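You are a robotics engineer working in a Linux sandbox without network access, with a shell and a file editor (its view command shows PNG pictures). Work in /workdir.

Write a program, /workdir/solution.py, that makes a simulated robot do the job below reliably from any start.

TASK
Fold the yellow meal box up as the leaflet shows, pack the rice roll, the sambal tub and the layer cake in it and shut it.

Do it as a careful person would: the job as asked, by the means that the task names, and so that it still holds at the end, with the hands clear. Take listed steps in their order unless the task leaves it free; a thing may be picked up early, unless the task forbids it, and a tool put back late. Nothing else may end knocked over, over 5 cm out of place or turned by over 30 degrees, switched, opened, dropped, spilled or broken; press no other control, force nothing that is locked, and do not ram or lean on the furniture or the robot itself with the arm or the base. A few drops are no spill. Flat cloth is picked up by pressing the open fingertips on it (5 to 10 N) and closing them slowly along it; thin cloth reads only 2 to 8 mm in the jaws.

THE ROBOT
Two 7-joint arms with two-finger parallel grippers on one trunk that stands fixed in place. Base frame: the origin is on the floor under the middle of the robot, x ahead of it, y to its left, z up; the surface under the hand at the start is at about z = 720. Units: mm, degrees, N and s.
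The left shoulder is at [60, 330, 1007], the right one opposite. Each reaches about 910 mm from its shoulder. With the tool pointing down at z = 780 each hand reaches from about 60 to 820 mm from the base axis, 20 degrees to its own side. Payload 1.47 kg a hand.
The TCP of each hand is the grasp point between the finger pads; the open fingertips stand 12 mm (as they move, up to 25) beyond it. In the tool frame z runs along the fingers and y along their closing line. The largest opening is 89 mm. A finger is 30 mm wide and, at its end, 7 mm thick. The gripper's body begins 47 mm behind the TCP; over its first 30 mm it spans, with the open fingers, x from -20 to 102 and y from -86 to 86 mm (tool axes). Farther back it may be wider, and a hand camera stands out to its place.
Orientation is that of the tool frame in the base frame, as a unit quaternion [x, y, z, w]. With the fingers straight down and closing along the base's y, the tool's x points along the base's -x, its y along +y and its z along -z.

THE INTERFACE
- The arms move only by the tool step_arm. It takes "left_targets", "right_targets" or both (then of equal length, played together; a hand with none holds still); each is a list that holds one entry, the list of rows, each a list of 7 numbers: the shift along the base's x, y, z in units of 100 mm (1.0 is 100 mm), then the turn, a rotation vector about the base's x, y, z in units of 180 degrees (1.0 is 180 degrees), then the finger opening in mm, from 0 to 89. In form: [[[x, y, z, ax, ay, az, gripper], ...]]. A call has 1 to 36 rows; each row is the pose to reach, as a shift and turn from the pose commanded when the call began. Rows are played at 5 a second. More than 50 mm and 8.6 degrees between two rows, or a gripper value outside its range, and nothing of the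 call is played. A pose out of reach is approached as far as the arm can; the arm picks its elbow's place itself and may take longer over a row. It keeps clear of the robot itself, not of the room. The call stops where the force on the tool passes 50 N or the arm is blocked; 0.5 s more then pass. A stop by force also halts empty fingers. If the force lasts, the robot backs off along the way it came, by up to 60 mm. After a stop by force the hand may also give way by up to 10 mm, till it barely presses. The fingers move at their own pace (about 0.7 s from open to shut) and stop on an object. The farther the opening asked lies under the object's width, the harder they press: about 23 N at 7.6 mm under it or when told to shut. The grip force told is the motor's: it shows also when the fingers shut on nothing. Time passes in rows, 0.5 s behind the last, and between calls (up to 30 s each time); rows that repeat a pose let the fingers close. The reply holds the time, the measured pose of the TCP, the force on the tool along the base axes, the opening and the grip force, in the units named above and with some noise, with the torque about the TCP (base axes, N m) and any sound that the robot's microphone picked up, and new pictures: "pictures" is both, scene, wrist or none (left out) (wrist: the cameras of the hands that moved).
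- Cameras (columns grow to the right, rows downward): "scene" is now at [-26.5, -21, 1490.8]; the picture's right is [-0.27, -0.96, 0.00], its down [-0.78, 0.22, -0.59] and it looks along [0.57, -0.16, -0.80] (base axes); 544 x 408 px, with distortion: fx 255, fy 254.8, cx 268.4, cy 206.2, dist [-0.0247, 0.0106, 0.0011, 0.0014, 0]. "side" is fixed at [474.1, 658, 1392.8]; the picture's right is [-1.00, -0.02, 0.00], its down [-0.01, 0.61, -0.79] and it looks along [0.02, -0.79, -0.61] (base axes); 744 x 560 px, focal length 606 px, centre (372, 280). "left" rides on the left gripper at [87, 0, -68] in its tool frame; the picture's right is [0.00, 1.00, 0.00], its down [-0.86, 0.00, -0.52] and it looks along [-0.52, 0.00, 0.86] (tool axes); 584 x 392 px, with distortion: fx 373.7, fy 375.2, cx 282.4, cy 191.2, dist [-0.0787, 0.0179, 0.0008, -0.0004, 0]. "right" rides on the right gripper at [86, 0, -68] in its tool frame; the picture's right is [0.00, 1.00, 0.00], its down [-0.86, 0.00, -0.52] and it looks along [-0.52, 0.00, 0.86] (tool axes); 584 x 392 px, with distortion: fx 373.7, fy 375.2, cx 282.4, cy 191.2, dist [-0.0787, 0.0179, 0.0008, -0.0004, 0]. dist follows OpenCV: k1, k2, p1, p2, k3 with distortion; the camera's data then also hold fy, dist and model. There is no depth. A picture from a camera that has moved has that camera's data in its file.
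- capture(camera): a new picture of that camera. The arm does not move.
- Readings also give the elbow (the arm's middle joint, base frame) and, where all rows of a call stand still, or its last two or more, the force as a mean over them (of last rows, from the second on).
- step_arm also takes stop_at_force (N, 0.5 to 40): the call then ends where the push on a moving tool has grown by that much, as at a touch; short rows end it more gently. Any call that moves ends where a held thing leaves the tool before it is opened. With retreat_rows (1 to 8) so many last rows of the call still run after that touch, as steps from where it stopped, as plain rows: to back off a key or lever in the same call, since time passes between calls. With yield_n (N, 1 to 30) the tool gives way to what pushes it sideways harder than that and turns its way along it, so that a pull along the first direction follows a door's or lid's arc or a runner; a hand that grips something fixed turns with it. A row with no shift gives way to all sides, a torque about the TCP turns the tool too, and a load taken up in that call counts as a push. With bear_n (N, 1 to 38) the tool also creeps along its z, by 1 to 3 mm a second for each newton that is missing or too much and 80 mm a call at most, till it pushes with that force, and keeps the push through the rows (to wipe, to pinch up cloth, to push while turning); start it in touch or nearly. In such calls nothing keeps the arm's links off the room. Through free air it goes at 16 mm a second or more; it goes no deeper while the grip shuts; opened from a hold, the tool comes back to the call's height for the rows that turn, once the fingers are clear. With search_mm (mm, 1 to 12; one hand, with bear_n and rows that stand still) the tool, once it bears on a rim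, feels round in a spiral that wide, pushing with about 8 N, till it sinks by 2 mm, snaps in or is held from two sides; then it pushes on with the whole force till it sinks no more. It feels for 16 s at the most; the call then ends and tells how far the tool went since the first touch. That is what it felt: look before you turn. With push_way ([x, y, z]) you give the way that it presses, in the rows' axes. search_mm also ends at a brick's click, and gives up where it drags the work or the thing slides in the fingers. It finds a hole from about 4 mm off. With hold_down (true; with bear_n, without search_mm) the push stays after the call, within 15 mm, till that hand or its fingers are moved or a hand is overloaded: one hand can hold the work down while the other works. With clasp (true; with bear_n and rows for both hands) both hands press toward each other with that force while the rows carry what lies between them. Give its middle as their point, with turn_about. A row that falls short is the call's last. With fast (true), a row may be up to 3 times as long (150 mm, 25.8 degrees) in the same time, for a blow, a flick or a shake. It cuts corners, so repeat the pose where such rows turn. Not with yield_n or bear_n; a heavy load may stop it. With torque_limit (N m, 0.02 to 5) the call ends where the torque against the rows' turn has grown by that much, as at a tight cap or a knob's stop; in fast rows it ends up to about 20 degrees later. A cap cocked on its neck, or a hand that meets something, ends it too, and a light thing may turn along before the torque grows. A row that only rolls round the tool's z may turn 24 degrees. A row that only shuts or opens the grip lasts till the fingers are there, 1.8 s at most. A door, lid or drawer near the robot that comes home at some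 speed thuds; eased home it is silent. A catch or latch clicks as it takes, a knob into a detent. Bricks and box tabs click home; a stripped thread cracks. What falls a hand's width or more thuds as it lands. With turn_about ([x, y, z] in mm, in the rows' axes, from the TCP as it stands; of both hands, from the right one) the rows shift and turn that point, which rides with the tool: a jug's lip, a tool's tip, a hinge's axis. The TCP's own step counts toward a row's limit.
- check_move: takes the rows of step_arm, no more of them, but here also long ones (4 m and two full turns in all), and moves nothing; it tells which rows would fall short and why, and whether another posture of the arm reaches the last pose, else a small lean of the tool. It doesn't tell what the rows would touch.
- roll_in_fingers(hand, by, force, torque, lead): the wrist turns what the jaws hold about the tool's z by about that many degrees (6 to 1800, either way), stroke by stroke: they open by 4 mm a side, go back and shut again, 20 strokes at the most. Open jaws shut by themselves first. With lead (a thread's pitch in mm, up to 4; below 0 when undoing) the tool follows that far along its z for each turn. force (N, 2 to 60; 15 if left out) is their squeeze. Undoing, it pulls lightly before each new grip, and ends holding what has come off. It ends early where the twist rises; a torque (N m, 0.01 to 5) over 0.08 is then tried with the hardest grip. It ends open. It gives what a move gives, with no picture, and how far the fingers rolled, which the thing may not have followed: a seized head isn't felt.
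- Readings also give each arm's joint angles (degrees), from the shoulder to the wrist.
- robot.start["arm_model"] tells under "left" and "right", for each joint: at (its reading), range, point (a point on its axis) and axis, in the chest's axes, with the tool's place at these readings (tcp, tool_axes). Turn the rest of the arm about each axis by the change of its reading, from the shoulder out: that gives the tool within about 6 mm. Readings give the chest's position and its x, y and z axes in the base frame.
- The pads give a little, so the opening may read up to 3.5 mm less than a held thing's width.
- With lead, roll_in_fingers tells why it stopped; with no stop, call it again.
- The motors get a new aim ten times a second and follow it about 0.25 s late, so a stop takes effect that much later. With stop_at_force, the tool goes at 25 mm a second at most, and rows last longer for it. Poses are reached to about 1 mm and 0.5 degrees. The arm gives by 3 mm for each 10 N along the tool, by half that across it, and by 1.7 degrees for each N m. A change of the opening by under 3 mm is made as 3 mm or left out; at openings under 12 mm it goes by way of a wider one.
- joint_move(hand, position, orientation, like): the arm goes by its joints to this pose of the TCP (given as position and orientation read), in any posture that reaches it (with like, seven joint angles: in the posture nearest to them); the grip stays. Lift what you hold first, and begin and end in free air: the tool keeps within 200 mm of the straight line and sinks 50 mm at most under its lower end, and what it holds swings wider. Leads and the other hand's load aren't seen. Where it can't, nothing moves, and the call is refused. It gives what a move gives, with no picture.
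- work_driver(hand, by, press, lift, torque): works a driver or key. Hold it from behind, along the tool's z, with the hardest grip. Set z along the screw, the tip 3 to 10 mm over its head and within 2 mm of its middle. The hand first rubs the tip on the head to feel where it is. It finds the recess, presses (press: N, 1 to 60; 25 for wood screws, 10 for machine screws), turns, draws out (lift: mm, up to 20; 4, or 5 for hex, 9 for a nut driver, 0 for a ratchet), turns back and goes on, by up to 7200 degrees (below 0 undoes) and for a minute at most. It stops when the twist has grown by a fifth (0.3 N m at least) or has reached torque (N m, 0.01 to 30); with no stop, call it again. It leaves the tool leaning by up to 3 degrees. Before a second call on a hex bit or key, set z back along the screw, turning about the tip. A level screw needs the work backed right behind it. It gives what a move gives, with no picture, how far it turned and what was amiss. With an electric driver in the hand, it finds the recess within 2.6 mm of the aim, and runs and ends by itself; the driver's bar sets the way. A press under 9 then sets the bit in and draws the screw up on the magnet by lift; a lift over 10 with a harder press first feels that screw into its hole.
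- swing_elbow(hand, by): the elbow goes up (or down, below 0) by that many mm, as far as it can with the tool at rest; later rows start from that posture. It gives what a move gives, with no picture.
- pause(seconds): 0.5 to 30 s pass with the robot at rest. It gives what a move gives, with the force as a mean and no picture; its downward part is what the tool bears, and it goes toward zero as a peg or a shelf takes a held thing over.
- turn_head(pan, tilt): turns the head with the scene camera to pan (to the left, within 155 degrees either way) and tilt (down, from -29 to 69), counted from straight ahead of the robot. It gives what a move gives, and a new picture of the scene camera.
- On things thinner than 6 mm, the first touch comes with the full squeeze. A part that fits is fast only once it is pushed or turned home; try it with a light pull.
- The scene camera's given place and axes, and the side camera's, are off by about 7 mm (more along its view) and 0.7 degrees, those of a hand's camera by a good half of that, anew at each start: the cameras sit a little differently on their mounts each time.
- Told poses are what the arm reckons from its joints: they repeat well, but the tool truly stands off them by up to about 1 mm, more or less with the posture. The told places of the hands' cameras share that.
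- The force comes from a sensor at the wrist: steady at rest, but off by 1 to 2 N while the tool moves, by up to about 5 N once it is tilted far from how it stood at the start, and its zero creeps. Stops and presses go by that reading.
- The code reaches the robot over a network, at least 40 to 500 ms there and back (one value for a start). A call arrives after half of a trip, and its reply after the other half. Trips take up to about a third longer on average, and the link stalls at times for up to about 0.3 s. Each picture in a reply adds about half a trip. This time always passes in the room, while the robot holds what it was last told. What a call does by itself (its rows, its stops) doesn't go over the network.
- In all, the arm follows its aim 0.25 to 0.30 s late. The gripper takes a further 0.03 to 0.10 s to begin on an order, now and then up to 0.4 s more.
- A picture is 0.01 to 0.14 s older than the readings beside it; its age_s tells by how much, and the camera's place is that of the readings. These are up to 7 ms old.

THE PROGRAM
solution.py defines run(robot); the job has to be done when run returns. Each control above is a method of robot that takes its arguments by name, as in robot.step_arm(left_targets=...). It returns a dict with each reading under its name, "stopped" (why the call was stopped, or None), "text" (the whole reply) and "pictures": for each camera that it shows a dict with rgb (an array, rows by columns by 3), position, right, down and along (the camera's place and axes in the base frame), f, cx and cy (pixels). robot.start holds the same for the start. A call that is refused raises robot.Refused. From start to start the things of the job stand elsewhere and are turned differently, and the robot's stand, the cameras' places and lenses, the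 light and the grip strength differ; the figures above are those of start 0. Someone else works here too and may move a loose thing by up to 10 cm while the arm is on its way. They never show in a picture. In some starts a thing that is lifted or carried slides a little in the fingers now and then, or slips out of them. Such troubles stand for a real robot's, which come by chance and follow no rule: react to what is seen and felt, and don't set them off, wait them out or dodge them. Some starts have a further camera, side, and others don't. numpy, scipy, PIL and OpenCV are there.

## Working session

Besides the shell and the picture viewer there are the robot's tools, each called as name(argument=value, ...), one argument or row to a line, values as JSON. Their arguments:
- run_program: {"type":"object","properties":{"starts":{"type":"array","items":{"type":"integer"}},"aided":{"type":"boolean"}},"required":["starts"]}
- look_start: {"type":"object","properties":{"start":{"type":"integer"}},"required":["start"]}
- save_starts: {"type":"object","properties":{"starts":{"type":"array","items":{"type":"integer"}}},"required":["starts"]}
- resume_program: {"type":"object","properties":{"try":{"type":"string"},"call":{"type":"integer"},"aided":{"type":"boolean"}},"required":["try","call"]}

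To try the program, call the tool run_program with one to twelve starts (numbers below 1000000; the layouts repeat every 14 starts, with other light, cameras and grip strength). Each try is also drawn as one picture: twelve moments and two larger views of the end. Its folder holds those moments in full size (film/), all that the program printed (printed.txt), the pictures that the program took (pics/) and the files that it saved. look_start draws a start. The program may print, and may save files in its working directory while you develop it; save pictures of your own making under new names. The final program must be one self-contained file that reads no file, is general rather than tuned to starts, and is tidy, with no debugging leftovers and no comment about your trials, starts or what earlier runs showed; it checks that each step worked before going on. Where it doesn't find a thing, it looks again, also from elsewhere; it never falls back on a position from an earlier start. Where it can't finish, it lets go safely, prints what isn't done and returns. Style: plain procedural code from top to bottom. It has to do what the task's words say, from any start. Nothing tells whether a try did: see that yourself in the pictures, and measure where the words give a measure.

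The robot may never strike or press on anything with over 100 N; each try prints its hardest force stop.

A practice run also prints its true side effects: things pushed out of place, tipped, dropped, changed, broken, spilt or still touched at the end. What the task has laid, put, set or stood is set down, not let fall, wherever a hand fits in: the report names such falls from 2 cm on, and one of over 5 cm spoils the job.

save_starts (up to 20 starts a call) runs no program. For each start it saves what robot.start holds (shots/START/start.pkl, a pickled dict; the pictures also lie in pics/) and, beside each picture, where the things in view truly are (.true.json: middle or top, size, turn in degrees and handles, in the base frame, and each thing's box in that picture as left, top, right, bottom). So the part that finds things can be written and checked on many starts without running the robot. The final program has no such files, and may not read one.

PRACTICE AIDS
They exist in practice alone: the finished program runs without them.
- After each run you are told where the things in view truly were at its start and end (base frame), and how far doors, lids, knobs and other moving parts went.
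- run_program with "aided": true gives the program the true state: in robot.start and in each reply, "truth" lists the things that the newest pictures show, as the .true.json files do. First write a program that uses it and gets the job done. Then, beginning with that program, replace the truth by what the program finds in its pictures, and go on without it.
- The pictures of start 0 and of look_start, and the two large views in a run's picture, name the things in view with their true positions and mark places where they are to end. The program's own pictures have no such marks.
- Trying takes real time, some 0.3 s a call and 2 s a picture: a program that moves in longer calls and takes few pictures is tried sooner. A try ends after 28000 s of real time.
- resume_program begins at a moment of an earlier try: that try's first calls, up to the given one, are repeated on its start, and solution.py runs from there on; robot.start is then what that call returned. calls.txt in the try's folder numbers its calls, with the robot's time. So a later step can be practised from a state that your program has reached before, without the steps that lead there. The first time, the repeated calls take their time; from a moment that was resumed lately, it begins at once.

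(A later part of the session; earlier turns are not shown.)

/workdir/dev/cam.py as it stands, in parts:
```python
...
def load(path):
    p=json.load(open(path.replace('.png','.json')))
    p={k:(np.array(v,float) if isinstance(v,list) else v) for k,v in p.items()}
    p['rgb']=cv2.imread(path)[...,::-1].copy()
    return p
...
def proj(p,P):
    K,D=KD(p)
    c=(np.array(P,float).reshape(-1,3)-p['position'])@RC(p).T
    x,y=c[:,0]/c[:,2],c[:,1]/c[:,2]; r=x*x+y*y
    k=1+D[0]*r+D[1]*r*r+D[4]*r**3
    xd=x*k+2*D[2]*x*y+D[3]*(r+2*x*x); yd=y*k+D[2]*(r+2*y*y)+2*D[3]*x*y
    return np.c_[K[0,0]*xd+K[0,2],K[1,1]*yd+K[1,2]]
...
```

run_program(
  starts=[0],
  aided=true,
)

```text
start 0: the program ran to its end; ended at 21 s after 21 calls; force stops 0; side effects: none; picture: runs/002_start0/film.png
truly, at the start (base frame, mm): yellow meal box middle [520.0, -91.0, 721.0], turned -9.0 degrees; rice roll middle [460.0, -404.0, 738.0], turned 74.0 degrees; yellow meal box inside top [520.0, -89.0, 723.0], turned -9.0 degrees; sambal tub middle [532.0, -424.0, 738.0], turned 74.0 degrees; layer cake middle [605.0, -445.0, 738.0], turned 74.0 degrees; yellow meal box left back ear middle [417.0, 29.0, 721.0], turned to 0.0 degrees (shut 90.0, open 0.0); yellow meal box left side middle [401.0, -73.0, 721.0], turned to -0.0 degrees (shut 90.0, open 0.0); yellow meal box back wall middle [536.0, 14.0, 721.0], turned to -0.0 degrees (shut 90.0, open 0.0); serving tray middle [532.0, -424.0, 725.0], turned 74.0 degrees; yellow meal box left lid wing middle [444.0, 133.0, 721.0], turned to 0.0 degrees (shut 90.0, open 0.0); yellow meal box inner wall middle [494.0, -259.0, 721.0], turned to 0.0 degrees (shut 90.0, open 0.0); yellow meal box lid middle [552.0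, 113.0, 721.0], turned to 0.0 degrees (shut 90.0, open 0.0); yellow meal box left front ear middle [385.0, -174.0, 721.0], turned to -0.0 degrees (shut 90.0, open 0.0); yellow meal box front wall middle [504.0, -195.0, 721.0], turned to -0.0 degrees (shut 90.0, open 0.0); yellow meal box right back ear middle [655.0, -8.0, 721.0], turned to 0.0 degrees (shut 90.0, open 0.0); yellow meal box wall top middle [499.0, -227.0, 721.0], turned to -0.0 degrees (shut 90.0, open 0.0)
truly, at the end (base frame, mm): yellow meal box middle [520.0, -91.0, 721.0], turned -9.0 degrees; rice roll middle [460.0, -404.0, 738.0], turned 74.0 degrees; yellow meal box inside top [520.0, -89.0, 723.0], turned -9.0 degrees; sambal tub middle [532.0, -424.0, 738.0], turned 74.0 degrees; layer cake middle [605.0, -445.0, 738.0], turned 74.0 degrees; yellow meal box lid flap middle [566.0, 208.0, 721.0], turned to 0.0 degrees (shut 90.0, open 0.0); yellow meal box lid middle [552.0, 113.0, 721.0], turned to 0.0 degrees (shut 90.0, open 0.0); yellow meal box right lid wing middle [660.0, 100.0, 721.0], turned to 0.0 degrees (shut 90.0, open 0.0); yellow meal box left lid wing middle [444.0, 133.0, 721.0], turned to 0.0 degrees (shut 90.0, open 0.0); serving tray middle [532.0, -424.0, 725.0], turned 74.0 degrees; yellow meal box back wall middle [536.0, 14.0, 721.0], turned to -0.0 degrees (shut 90.0, open 0.0); yellow meal box inner wall middle [494.0, -259.0, 721.0], turned to 0.0 degrees (shut 90.0, open 0.0); yellow meal box right back ear middle [655.0, -8.0, 721.0], turned to 0.0 degrees (shut 90.0, open 0.0); yellow meal box left back ear middle [417.0, 29.0, 721.0], turned to 0.0 degrees (shut 90.0, open 0.0); yellow meal box wall top middle [499.0, -227.0, 721.0], turned to -0.0 degrees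 (shut 90.0, open 0.0); yellow meal box left front ear middle [385.0, -174.0, 721.0], turned to -0.0 degrees (shut 90.0, open 0.0)
truly, parts that move: yellow meal box left back ear turns from 90 (shut) to 0 (open) degrees: 0 at the start, 0 to 0 on the way, 0 at the end; yellow meal box left side turns from 90 (shut) to 0 (open) degrees: -0 at the start, -0 to -0 on the way, -0 at the end; yellow meal box back wall turns from 90 (shut) to 0 (open) degrees: -0 at the start, -0 to -0 on the way, -0 at the end; yellow meal box left lid wing turns from 90 (shut) to 0 (open) degrees: 0 at the start, 0 to 0 on the way, 0 at the end; yellow meal box inner wall turns from 90 (shut) to 0 (open) degrees: 0 at the start, 0 to 0 on the way, 0 at the end; yellow meal box lid turns from 90 (shut) to 0 (open) degrees: 0 at the start, 0 to 0 on the way, 0 at the end; yellow meal box left front ear turns from 90 (shut) to 0 (open) degrees: -0 at the start, -0 to -0 on the way, -0 at the end; yellow meal box front wall turns from 90 (shut) to 0 (open) degrees: -0 at the start, -0 to -0 on the way, -0 at the end

chest axes: [[1.0, 0.0, 0.0], [0.0, 1.0, 0.0], [0.0, 0.0, 1.0]]
head pan, tilt: [-15.5, 53.6]
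time_s: 18.4
left_position: [532.6, -0.2, 940.7]
left_orientation: [0.047, 0.984, 0.013, -0.171]
left_ft_force: [0.0, -0.2, 0.1]
left_torque: [0.03, -0.01, -0.02]
left_grip_width: 88.7
left_grip_force: 0.0
left_joint angles: [24.0, 40.4, 12.5, 63.3, 0.9, 94.6, -150.8]
left_elbow: [264.0, 227.0, 1197.0]
right_position: [350.5, -411.3, 980.8]
right_orientation: [0.0, 1.0, 0.0, 0.0]
right_ft_force: [-0.8, -0.6, -0.4]
right_torque: [0.09, -0.12, 0.0]
right_grip_width: 88.7
right_grip_force: 0.1
right_joint angles: [-3.5, -34.9, -10.2, 145.4, -6.3, 69.2, 170.3]
right_elbow: [-66.0, -332.1, 1276.9]
left joints allow a turn about the tool's z of: [30.0, -350.0]
chest position: [-0.2, 0.2, 1007.2]
chest axes: [[1.0, 0.0001, 0.0], [-0.0001, 1.0, 0.0], [0.0, 0.0, 1.0]]
head pan, tilt: [-15.5, 53.6]
time_s: 19.9
left_position: [552.6, 149.5, 941.4]
left_orientation: [0.048, 0.984, 0.012, -0.171]
left_ft_force: [-0.1, -0.3, -0.3]
left_torque: [0.03, 0.01, -0.03]
left_grip_width: 88.7
left_grip_force: 0.0
left_joint angles: [10.6, 28.7, 10.4, 81.1, -0.4, 89.8, -165.0]
left_elbow: [240.7, 287.0, 1239.2]
right_position: [350.7, -410.9, 980.8]
right_orientation: [0.0, 1.0, 0.0, 0.0]
right_ft_force: [-0.4, -0.4, 0.2]
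right_torque: [0.06, -0.05, 0.0]
right_grip_width: 88.7
right_grip_force: 0.0
right_joint angles: [-3.5, -34.9, -10.2, 145.3, -6.2, 69.2, 170.4]
right_elbow: [-65.0, -332.0, 1277.0]
left joints allow a turn about the tool's z of: [10.0, -360.0]
chest position: [-0.3, 0.2, 1007.2]
chest axes: [[1.0, 0.0001, 0.0001], [-0.0001, 1.0, 0.0], [-0.0001, 0.0, 1.0]]
head pan, tilt: [-15.5, 53.6]
time_s: 21.3
left_position: [573.2, 249.7, 940.7]
left_orientation: [0.048, 0.984, 0.012, -0.171]
left_ft_force: [0.1, 0.0, 0.0]
left_torque: [0.0, 0.01, -0.01]
left_grip_width: 88.7
left_grip_force: 0.1
left_joint angles: [2.8, 27.9, 7.8, 82.1, -2.5, 89.9, -174.9]
left_elbow: [243.0, 313.9, 1241.0]
right_position: [350.7, -410.8, 980.9]
right_orientation: [0.0, 1.0, 0.0, 0.0]
right_ft_force: [-0.1, -0.6, -0.1]
right_torque: [0.09, -0.02, 0.0]
right_grip_width: 88.7
right_grip_force: 0.1
right_joint angles: [-3.5, -34.9, -10.1, 145.4, -6.2, 69.2, 170.4]
right_elbow: [-66.1, -332.1, 1277.1]
left joints allow a turn about the tool's z of: [0.0, -360.0]
chest position: [-0.2, 0.2, 1007.2]
chest axes: [[1.0, 0.0001, 0.0], [-0.0001, 1.0, 0.0], [0.0, 0.0, 1.0]]
head pan, tilt: [-15.5, 53.6]
```

```bash
cd /workdir && ls -R runs/002_start0 | head -80; cat runs/002_start0/calls.txt | head -30; head -40 runs/002_start0/printed.txt
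```

```text
runs/002_start0:
calls.txt
film
film.png
pics
printed.txt
solution.py

runs/002_start0/film:
00_0s.png
01_0s.png
02_5s.png
03_5s.png
04_5s.png
05_11s.png
06_11s.png
07_17s.png
08_17s.png
09_17s.png
10_21s.png
11_21s.png

runs/002_start0/pics:
000_left.json
000_left.png
000_right.json
000_right.png
000_scene.json
000_scene.png
000_side.json
000_side.png
002_right.json
002_right.png
004_right.json
004_right.png
007_right.json
007_right.png
009_right.json
009_right.png
012_right.json
012_right.png
015_left.json
015_left.png
018_left.json
018_left.png
020_left.json
020_left.png
022_left.json
022_left.png
024_left.json
024_left.png
1 2.4 s step_arm
2 2.5 s capture
3 5.0 s step_arm
4 5.0 s capture
5 6.7 s step_arm
6 6.8 s capture
7 8.8 s step_arm
8 8.9 s capture
9 10.6 s step_arm
10 10.6 s capture
11 13.5 s step_arm
12 14.9 s step_arm
13 15.0 s capture
14 16.6 s step_arm
15 16.7 s capture
16 18.4 s step_arm
17 18.5 s capture
18 19.9 s step_arm
19 20.0 s capture
20 21.3 s step_arm
21 21.3 s capture
[-0.86837882 -0.06852885  0.49114359]
taken
time_s: 14.9
left_position: [524.3, -18.1, 1034.3]
left_orientation: [0.049, 0.984, 0.015, -0.171]
left_ft_force: [0.0, 0.1, -0.3]
left_torque: [0.0, 0.01, -0.01]
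left_grip_width: 88.7
left_grip_force: 0.0
left_joint angles: [29.2, 49.4, 11.6, 31.8, 1.1, 116.5, -147.2]
left_elbow: [277.9, 196.0, 1158.0]
left hand out of reach, approached as far as the arm can: row 4 (row 4: the arm is stretched; short by 17.0 mm and 5.0 degrees)
right_position: [350.9, -410.7, 980.5]
right_orientation: [0.0, 1.0, -0.001, 0.0]
right_ft_force: [-0.6, -0.3, -0.4]
right_torque: [0.05, -0.09, 0.0]
right_grip_width: 88.7
right_grip_force: 0.0
right_joint angles: [-3.5, -34.9, -10.1, 145.4, -6.2, 69.2, 170.5]
right_elbow: [-66.0, -332.1, 1276.9]
left joints allow a turn about the tool's z of: [30.0, -330.0]
chest position: [-0.1, 0.2, 1007.2]
chest axes: [[1.0, 0.0, -0.0001], [0.0, 1.0, 0.0], [0.0001, 0.0, 1.0]]
head pan, tilt: [-15.5, 53.6]
time_s: 16.6
left_position: [512.7, -100.6, 940.0]
left_orientation: [0.049, 0.984, 0.015, -0.171]
left_ft_force: [0.2, 0.0, 0.1]
left_torque: [0.0, 0.02, -0.01]
left_grip_width: 88.7
left_grip_force: 0.0
left_joint angles: [36.5, 63.0, 12.4, 23.6, 0.4, 110.1, -141.8]
left_elbow: [282.1, 152.1, 1094.1]
left hand out of reach, approached as far as the arm can: row 4 (row 4: the arm is stretched; short by 29.0 mm and 0.0 degrees)
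right_position: [350.7, -410.8, 980.7]
right_orientation: [0.0, 1.0, 0.0, 0.0]
right_ft_force: [-0.6, -0.3, -0.4]
right_torque: [0.04, -0.1, 0.0]
right_grip_width: 88.7
right_grip_force: 0.1
```

```bash
cd /workdir && python3 - <<'E'
import cv2,numpy as np
d='runs/002_start0/pics/'
ims=[cv2.resize(cv2.imread(d+f),None,fx=1.7,fy=1.7,interpolation=cv2.INTER_CUBIC) for f in ['004_right.png','007_right.png','012_right.png','009_right.png']]
cv2.imwrite('pics/leaf.png',np.vstack([np.hstack(ims[:2]),np.hstack(ims[2:])]))
E
```

```text
(no output)
```

View /workdir/pics/leaf.png

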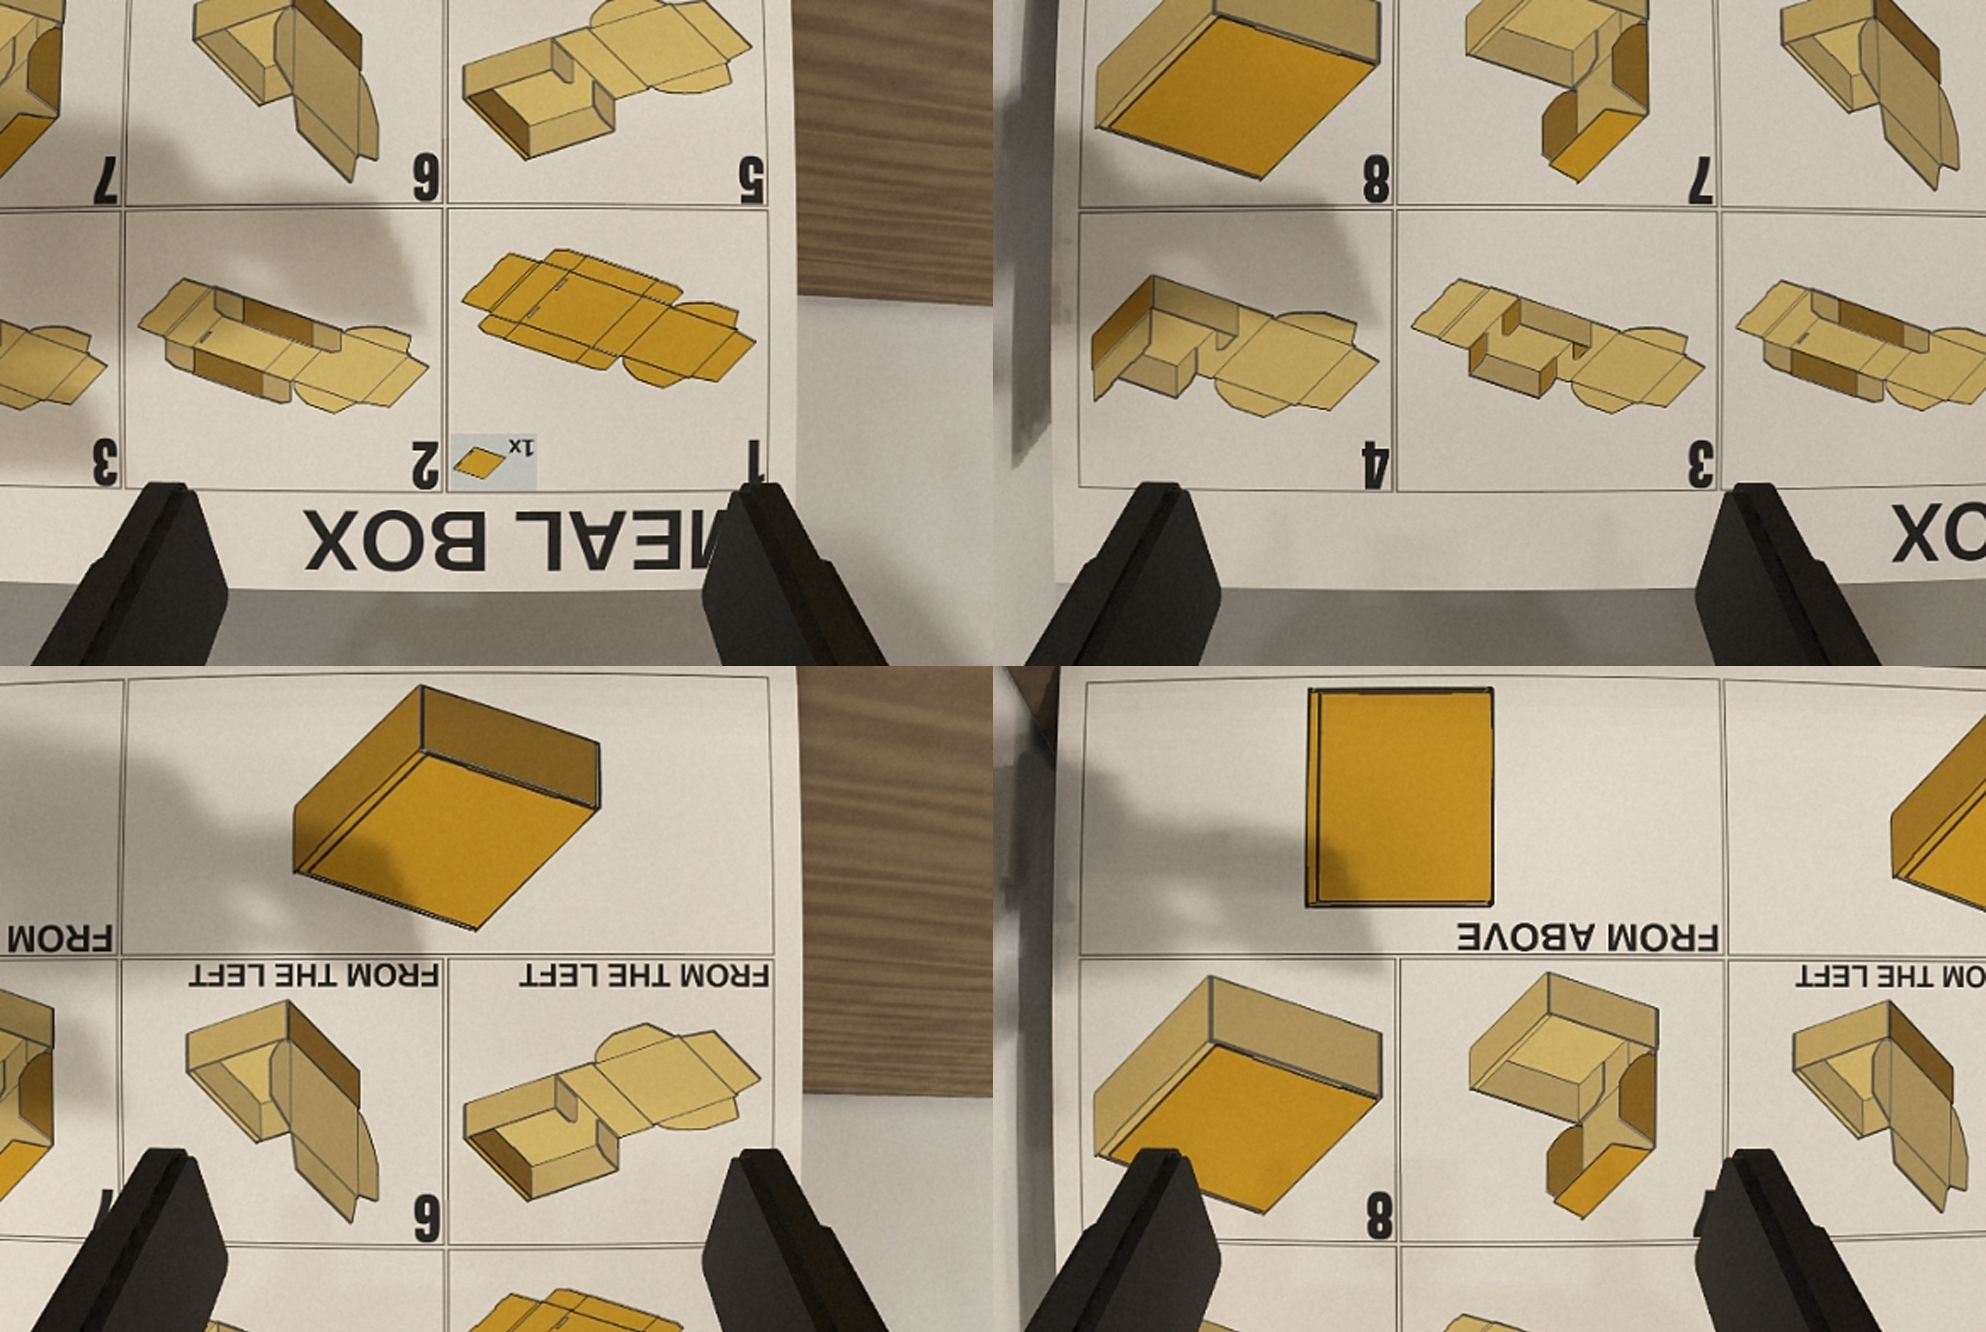

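```bash
cd /workdir && python3 - <<'E'
import cv2,numpy as np
d='runs/002_start0/pics/'
def c(f,x,y,w=190,h=160):
    im=cv2.imread(d+f)[y:y+h,x:x+w][::-1,::-1]
    return cv2.resize(im,None,fx=3,fy=3,interpolation=cv2.INTER_CUBIC)
a=[c('007_right.png',235,125),c('007_right.png',48,125),c('012_right.png',265,172)]
b=[c('012_right.png',75,172),c('009_right.png',238,172),c('009_right.png',48,172)]
cv2.imwrite('pics/leaf2.png',np.vstack([np.hstack(a),np.hstack(b)]))
ims=[cv2.resize(cv2.imread(d+f),None,fx=1.5,fy=1.5,interpolation=cv2.INTER_CUBIC) for f in ['015_left.png','018_left.png','020_left.png','024_left.png']]
cv2.imwrite('pics/blank.png',np.vstack([np.hstack(ims[:2]),np.hstack(ims[2:])]))
E
```

```text
(no output)
```

View /workdir/pics/leaf2.png

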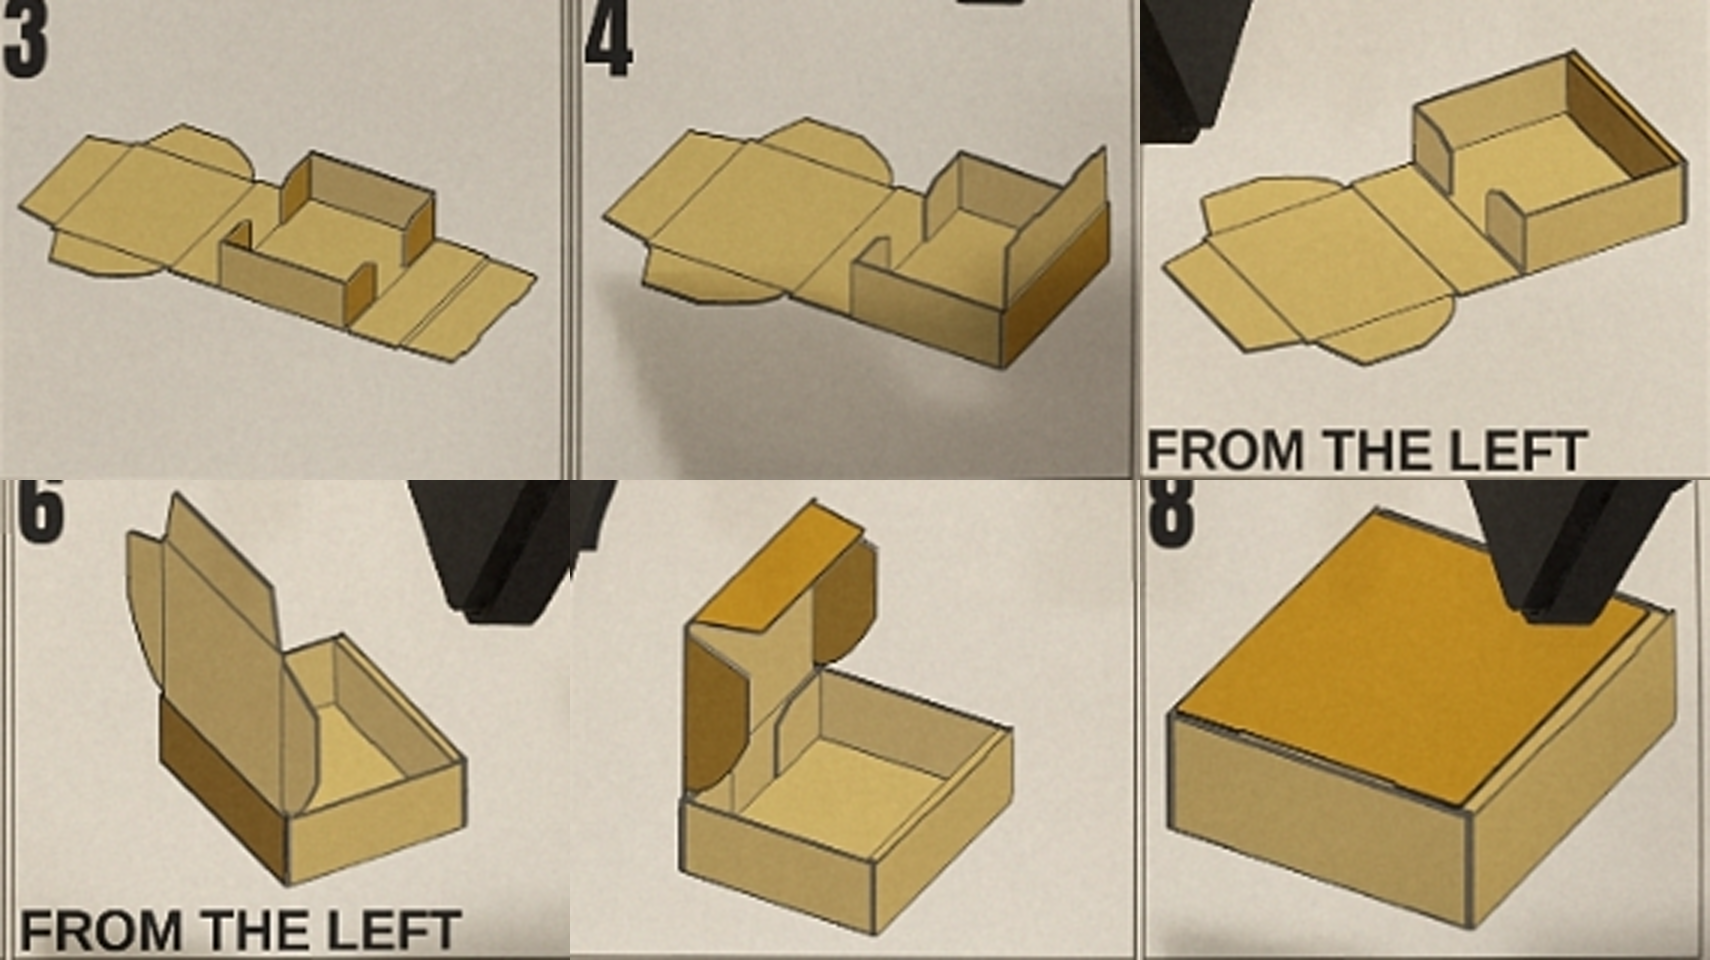

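View /workdir/pics/blank.png

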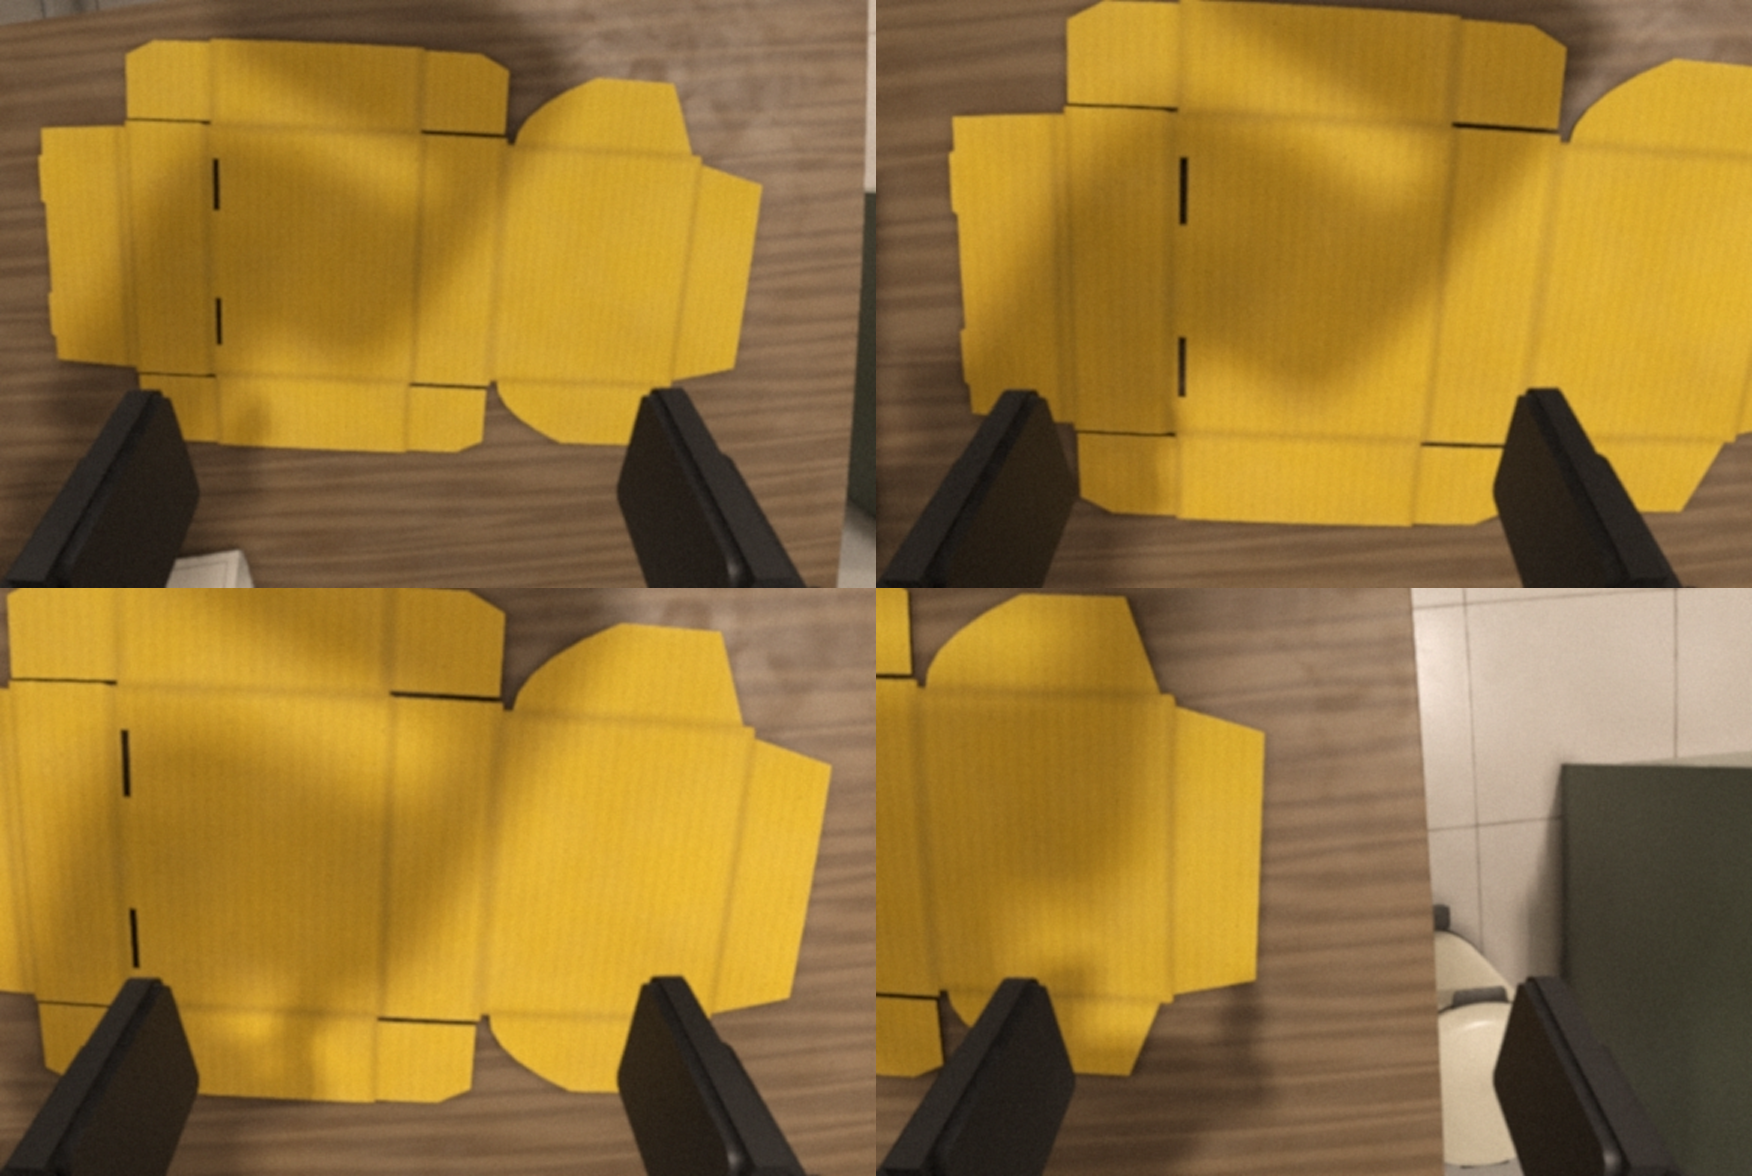

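```bash
cd /workdir && python3 - <<'E'
import sys; sys.path.insert(0,'dev')
from cam import *
# box-frame hinge positions averaged over all starts
th={}
for f in glob.glob('shots/*/pics/*.true.json'):
    s=f.split('/')[1]
    for t in json.load(open(f))['things']: th.setdefault(s,{})[t['name']]=t
acc={}
for s,T in th.items():
    b=T['yellow meal box'];c=np.array(b['centre'][:2])
    # refine yaw from lid / walls
    a=np.radians(b['yaw'])
    est=[]
    for n,t in T.items():
        if n.endswith(('back wall','front wall','lid','wall top','inner wall','lid flap')):
            d=np.array(t['centre'][:2])-c; ang=np.arctan2(d[1],d[0])-np.pi/2
            ang=(ang-a+np.pi/2)%np.pi-np.pi/2; est.append((ang,d@d))
    a+=sum(e*w for e,w in est)/sum(w for e,w in est)
    R=np.array([[np.cos(a),np.sin(a)],[-np.sin(a),np.cos(a)]])
    for n,t in T.items():
        if 'pivot' in t:
            acc.setdefault(n,[]).append(np.r_[R@(np.array(t['pivot'][:2])-c),R@(np.array(t['centre'][:2])-c),R@(np.array(t.get('handles',[t['centre']])[0][:2])-c)])
        if 'top' in t: acc.setdefault(n,[]).append(R@(np.array(t['top'][:2])-c))
    if s=='0': a0=a;print(np.degrees(a))
for n,v in acc.items(): print(n,len(v),np.round(np.mean(v,0),1))
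c=np.array([520,-91.]);a=a0
S=3
X,Y=np.meshgrid(np.arange(-170,170,1/S),np.arange(-220,345,1/S),indexing='ij')
P=np.stack([c[0]+X*np.cos(a)-Y*np.sin(a),c[1]+X*np.sin(a)+Y*np.cos(a),X*0+722.8],-1)
for f in ['015','018','024']:
    p=load(f'runs/002_start0/pics/{f}_left.png')
    uv=proj(p,P).reshape(X.shape+(2,)).astype(np.float32)
    im=cv2.remap(p['rgb'],uv[...,0],uv[...,1],cv2.INTER_CUBIC)[...,::-1].copy()
    for x in range(-160,170,20):
        cv2.line(im,(0,(x+170)*S),(12,(x+170)*S),(255,255,255)); cv2.putText(im,str(x),(14,(x+170)*S+4),0,.4,(255,255,255))
    for y in range(-200,345,20):
        cv2.line(im,((y+220)*S,0),((y+220)*S,12),(255,255,255)); cv2.putText(im,str(y),((y+220)*S-10,24),0,.4,(255,255,255))
    cv2.imwrite(f'pics/rect{f}.png',im)
    im=im.astype(float)
    m=((im[...,2]-im[...,0])/(im.sum(-1)+1)>0.3).astype(np.uint8)
    cs,_=cv2.findContours(m,cv2.RETR_EXTERNAL,cv2.CHAIN_APPROX_NONE)
    cc=max(cs,key=cv2.contourArea); ap=cv2.approxPolyDP(cc,2.5,True)[:,0]
    print(f,[(round(q[1]/S-170,1).item(),round(q[0]/S-220,1).item()) for q in ap])
E
```

```text
-8.820179058802715
yellow meal box inside 14 [0.3 1.8]
yellow meal box left side 14 [-9.120e+01 -1.000e-01 -1.204e+02 -0.000e+00 -1.204e+02 -0.000e+00]
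yellow meal box back wall 14 [3.000e-01 7.660e+01 1.000e-01 1.059e+02 1.000e-01 1.059e+02]
yellow meal box front wall 13 [ 1.000e-01 -7.660e+01  1.000e-01 -1.058e+02  1.000e-01 -1.058e+02]
yellow meal box left back ear 14 [-120.9   73.2 -120.3  102.7 -108.8  125. ]
yellow meal box left front ear 14 [-121.   -73.2 -120.3 -102.6 -109.  -125.1]
yellow meal box wall top 10 [ 4.000e-01 -1.346e+02  1.000e-01 -1.382e+02  1.000e-01 -1.382e+02]
yellow meal box right side 12 [ 9.170e+01 -0.000e+00  1.209e+02 -1.000e-01  1.209e+02 -1.000e-01]
yellow meal box inner wall 9 [ 1.000e-01 -1.413e+02  2.000e-01 -1.701e+02  3.000e-01 -1.906e+02]
yellow meal box right back ear 11 [121.3  73.3 120.6 102.6 116.3 125.2]
yellow meal box right front ear 5 [ 121.3  -73.3  120.5 -102.7  116.3 -125.5]
yellow meal box lid 10 [1.000e-01 1.346e+02 2.000e-01 2.061e+02 2.000e-01 2.061e+02]
yellow meal box right lid wing 4 [ 87.1 206.7 109.  209.8 128.9 223.8]
yellow meal box left lid wing 11 [ -86.7  206.4 -108.9  209.6 -128.9  224. ]
yellow meal box lid flap 3 [ 1.000e-01  2.775e+02 -2.000e-01  3.022e+02 -0.000e+00  3.195e+02]
015 [(-83.0, -205.3), (-71.7, -206.3), (-69.7, -207.7), (-66.3, -206.3), (-64.3, -209.3), (-61.7, -210.0), (-44.0, -209.3), (-41.3, -207.0), (-39.3, -208.3), (-39.0, -207.0), (-32.7, -207.0), (-28.7, -204.7), (-17.0, -206.3), (-7.7, -204.7), (4.0, -206.3), (9.3, -204.7), (11.7, -206.0), (18.0, -206.3), (22.3, -204.7), (29.0, -204.3), (31.7, -206.0), (35.3, -206.0), (37.3, -207.7), (41.7, -207.3), (44.7, -209.0), (51.7, -208.0), (61.0, -209.0), (63.0, -207.7), (65.7, -208.3), (65.7, -206.3), (68.3, -207.3), (71.3, -205.3), (82.3, -205.3), (87.0, -203.0), (88.3, -201.0), (90.7, -144.3), (92.3, -142.3), (102.0, -142.0), (105.3, -140.0), (108.0, -135.7), (107.0, -132.7), (110.7, -123.0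), (115.7, -117.7), (136.7, -111.3), (145.3, -110.0), (149.7, -107.0), (149.0, -105.7), (150.7, -99.7), (149.7, -83.3), (151.7, -74.3), (152.0, -59.7), (151.0, -55.3), (151.7, -43.7), (150.3, -40.7), (151.3, -38.3), (150.7, -15.7), (149.0, -12.7), (150.3, -7.7), (148.3, -5.3), (150.0, -3.3), (148.0, -0.3), (150.3, 0.7), (148.3, 3.0), (150.0, 6.3), (150.3, 14.3), (148.0, 20.3), (150.3, 21.7), (149.0, 23.3), (150.3, 24.3), (150.3, 45.7), (149.3, 47.7), (150.3, 49.3), (149.3, 50.3), (149.0, 67.3), (147.3, 73.3), (147.7, 87.3), (146.0, 88.3), (147.3, 98.3), (145.3, 100.3), (147.0, 102.3), (145.3, 105.7), (146.0, 109.3), (144.7, 110.7), (145.7, 113.0), (140.7, 121.7), (140.3, 124.3), (134.3, 128.0), (121.3, 130.0), (111.7, 128.3), (109.3, 130.3), (103.0, 130.0), (101.3, 128.7), (97.0, 129.3), (94.0, 126.7), (93.0, 129.0), (88.3, 129.7), (89.0, 135.0), (104.0, 142.0), (114.7, 153.7), (121.0, 162.7), (124.3, 171.0), (127.0, 173.7), (129.7, 182.0), (134.0, 186.7), (133.3, 188.0), (135.7, 193.0), (135.0, 197.3), (136.0, 199.0), (135.0, 200.0), (136.3, 201.0), (135.3, 200.3), (134.0, 201.7), (136.0, 209.3), (134.7, 211.7), (135.7, 213.0), (134.7, 216.0), (136.0, 220.0), (135.0, 229.7), (136.0, 239.0), (133.0, 246.3), (136.3, 247.7), (135.3, 249.7), (91.3, 255.0), (91.3, 260.0), (89.3, 263.7), (86.3, 265.0), (86.0, 270.7), (78.7, 277.3), (76.3, 290.7), (73.7, 297.3), (73.7, 303.0), (72.0, 304.7), (72.0, 308.7), (70.7, 309.7), (70.7, 313.3), (69.0, 316.0), (69.3, 318.7), (65.3, 322.3), (53.7, 322.3), (51.7, 323.3), (46.0, 322.0), (-30.7, 321.3), (-36.0, 322.3), (-70.7, 321.3), (-73.3, 318.3), (-82.3, 278.7), (-84.3, 274.3), (-90.0, 269.7), (-90.0, 267.0), (-91.7, 264.7), (-136.0, 246.7), (-138.3, 244.0), (-138.3, 194.7), (-134.0, 179.0), (-131.3, 175.3), (-128.7, 166.7), (-120.0, 153.7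), (-106.7, 140.3), (-99.0, 135.7), (-94.3, 134.7), (-93.0, 132.7), (-97.0, 130.0), (-140.0, 129.3), (-142.7, 126.7), (-151.0, 109.3), (-151.3, 72.7), (-153.7, 62.7), (-152.7, 35.0), (-153.7, 15.7), (-152.7, -5.0), (-153.3, -32.0), (-152.3, -34.0), (-153.3, -36.0), (-152.3, -42.7), (-153.0, -71.3), (-152.0, -72.3), (-153.0, -74.7), (-151.0, -77.0), (-151.7, -80.0), (-150.0, -86.7), (-150.3, -102.0), (-149.0, -104.0), (-150.0, -110.0), (-147.7, -120.7), (-148.3, -122.3), (-145.3, -131.7), (-143.0, -132.0), (-141.7, -137.0), (-138.3, -139.3), (-123.7, -140.7), (-116.7, -139.0), (-107.3, -140.0), (-106.7, -141.3), (-104.0, -139.7), (-101.7, -141.0), (-98.0, -139.7), (-93.0, -143.0), (-91.3, -147.3), (-89.0, -198.7), (-87.7, -202.3)]
018 [(-84.0, -204.0), (-71.7, -204.7), (-69.0, -206.0), (-66.0, -205.7), (-65.0, -207.7), (-61.3, -207.0), (-61.0, -208.0), (-59.0, -208.0), (-59.0, -207.0), (-43.0, -207.7), (-28.7, -203.7), (-21.0, -204.7), (-14.0, -203.7), (-2.7, -203.7), (-1.0, -204.7), (8.3, -203.3), (12.3, -204.7), (29.0, -203.7), (38.0, -207.3), (65.0, -208.0), (71.3, -204.7), (84.3, -204.3), (88.0, -198.7), (87.7, -195.0), (84.7, -191.3), (83.0, -191.3), (73.0, -184.3), (69.0, -178.3), (68.7, -169.0), (71.0, -166.3), (70.7, -164.7), (76.3, -157.7), (89.0, -154.3), (90.3, -151.3), (89.3, -144.7), (91.3, -141.7), (95.7, -139.7), (125.7, -140.0), (129.0, -141.0), (138.3, -139.7), (141.7, -134.7), (143.3, -129.0), (148.3, -123.0), (150.0, -115.7), (148.0, -84.0), (150.3, -64.3), (149.7, -49.7), (150.7, -44.0), (149.7, -42.3), (151.0, -34.0), (149.0, -12.7), (150.0, -10.7), (148.0, -4.3), (149.3, -3.0), (148.7, 8.0), (150.3, 14.3), (148.7, 16.0), (149.7, 22.7), (148.3, 24.7), (149.3, 25.7), (149.3, 62.7), (147.3, 75.0), (147.7, 81.7), (145.7, 88.7), (146.7, 102.3), (144.7, 114.7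), (142.0, 121.0), (137.7, 124.0), (138.3, 126.3), (133.7, 125.7), (123.7, 121.3), (118.3, 121.0), (98.0, 123.7), (92.3, 123.0), (79.3, 126.0), (61.0, 127.7), (59.3, 129.3), (56.7, 128.0), (56.7, 132.3), (53.7, 138.0), (54.0, 144.0), (53.0, 145.7), (54.0, 149.7), (57.7, 153.7), (93.7, 180.3), (101.7, 191.0), (134.3, 216.7), (135.7, 223.7), (134.3, 230.0), (135.3, 231.3), (135.0, 243.7), (131.0, 250.0), (117.7, 253.7), (109.7, 258.0), (105.0, 258.3), (87.3, 266.0), (84.7, 272.0), (79.3, 276.3), (77.7, 285.0), (-31.3, 259.7), (-139.3, 238.3), (-138.7, 192.3), (-134.3, 181.3), (-127.7, 168.3), (-123.3, 163.7), (-123.3, 161.7), (-117.7, 154.0), (-105.7, 142.0), (-98.7, 137.3), (-92.7, 136.3), (-90.3, 134.7), (-90.3, 133.0), (-94.0, 128.3), (-97.0, 127.3), (-101.0, 129.0), (-138.3, 130.3), (-141.3, 128.3), (-151.0, 109.0), (-150.7, 73.3), (-153.0, 66.3), (-153.3, 49.3), (-152.0, 6.7), (-152.0, -28.7), (-153.3, -38.0), (-151.3, -80.7), (-150.0, -81.7), (-151.0, -84.0), (-149.0, -84.7), (-151.0, -85.3), (-150.0, -120.3), (-147.7, -120.7), (-144.0, -131.7), (-137.7, -139.0), (-125.0, -139.7), (-125.0, -138.7), (-113.7, -138.3), (-107.7, -140.0), (-97.3, -139.0), (-91.3, -143.3), (-87.7, -201.0)]
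024 [(-141.7, 109.3), (-3.7, 99.3), (148.7, 82.0), (148.3, 109.7), (141.0, 125.7), (134.7, 130.7), (92.3, 131.0), (91.0, 134.3), (105.7, 141.3), (109.0, 144.3), (109.0, 150.7), (95.0, 161.0), (88.0, 164.3), (80.0, 170.7), (75.0, 177.3), (76.0, 179.0), (76.0, 187.7), (78.7, 194.3), (83.0, 198.0), (101.3, 202.0), (136.7, 212.7), (138.0, 216.3), (138.0, 241.0), (136.3, 248.0), (129.0, 252.7), (95.0, 264.0), (87.7, 268.0), (85.3, 274.3), (81.7, 276.3), (79.0, 280.0), (71.3, 319.0), (69.3, 322.3), (66.0, 323.7), (47.0, 324.7), (37.0, 323.0), (27.3, 324.7), (17.0, 322.7), (9.7, 323.7), (-11.0, 322.7), (-14.0, 324.0), (-21.3, 322.7), (-71.0, 322.3), (-73.7, 319.3), (-83.3, 279.0), (-85.3, 276.0), (-89.7, 274.0), (-92.7, 266.3), (-139.0, 248.7), (-141.0, 246.0), (-140.7, 206.7), (-139.7, 203.3), (-140.7, 196.3), (-136.7, 182.7), (-128.0, 166.3), (-124.0, 163.0), (-124.0, 161.0), (-109.7, 143.3), (-101.0, 137.0), (-91.7, 133.3), (-95.7, 128.3), (-106.0, 129.3), (-139.0, 129.0), (-142.0, 127.3)]
```

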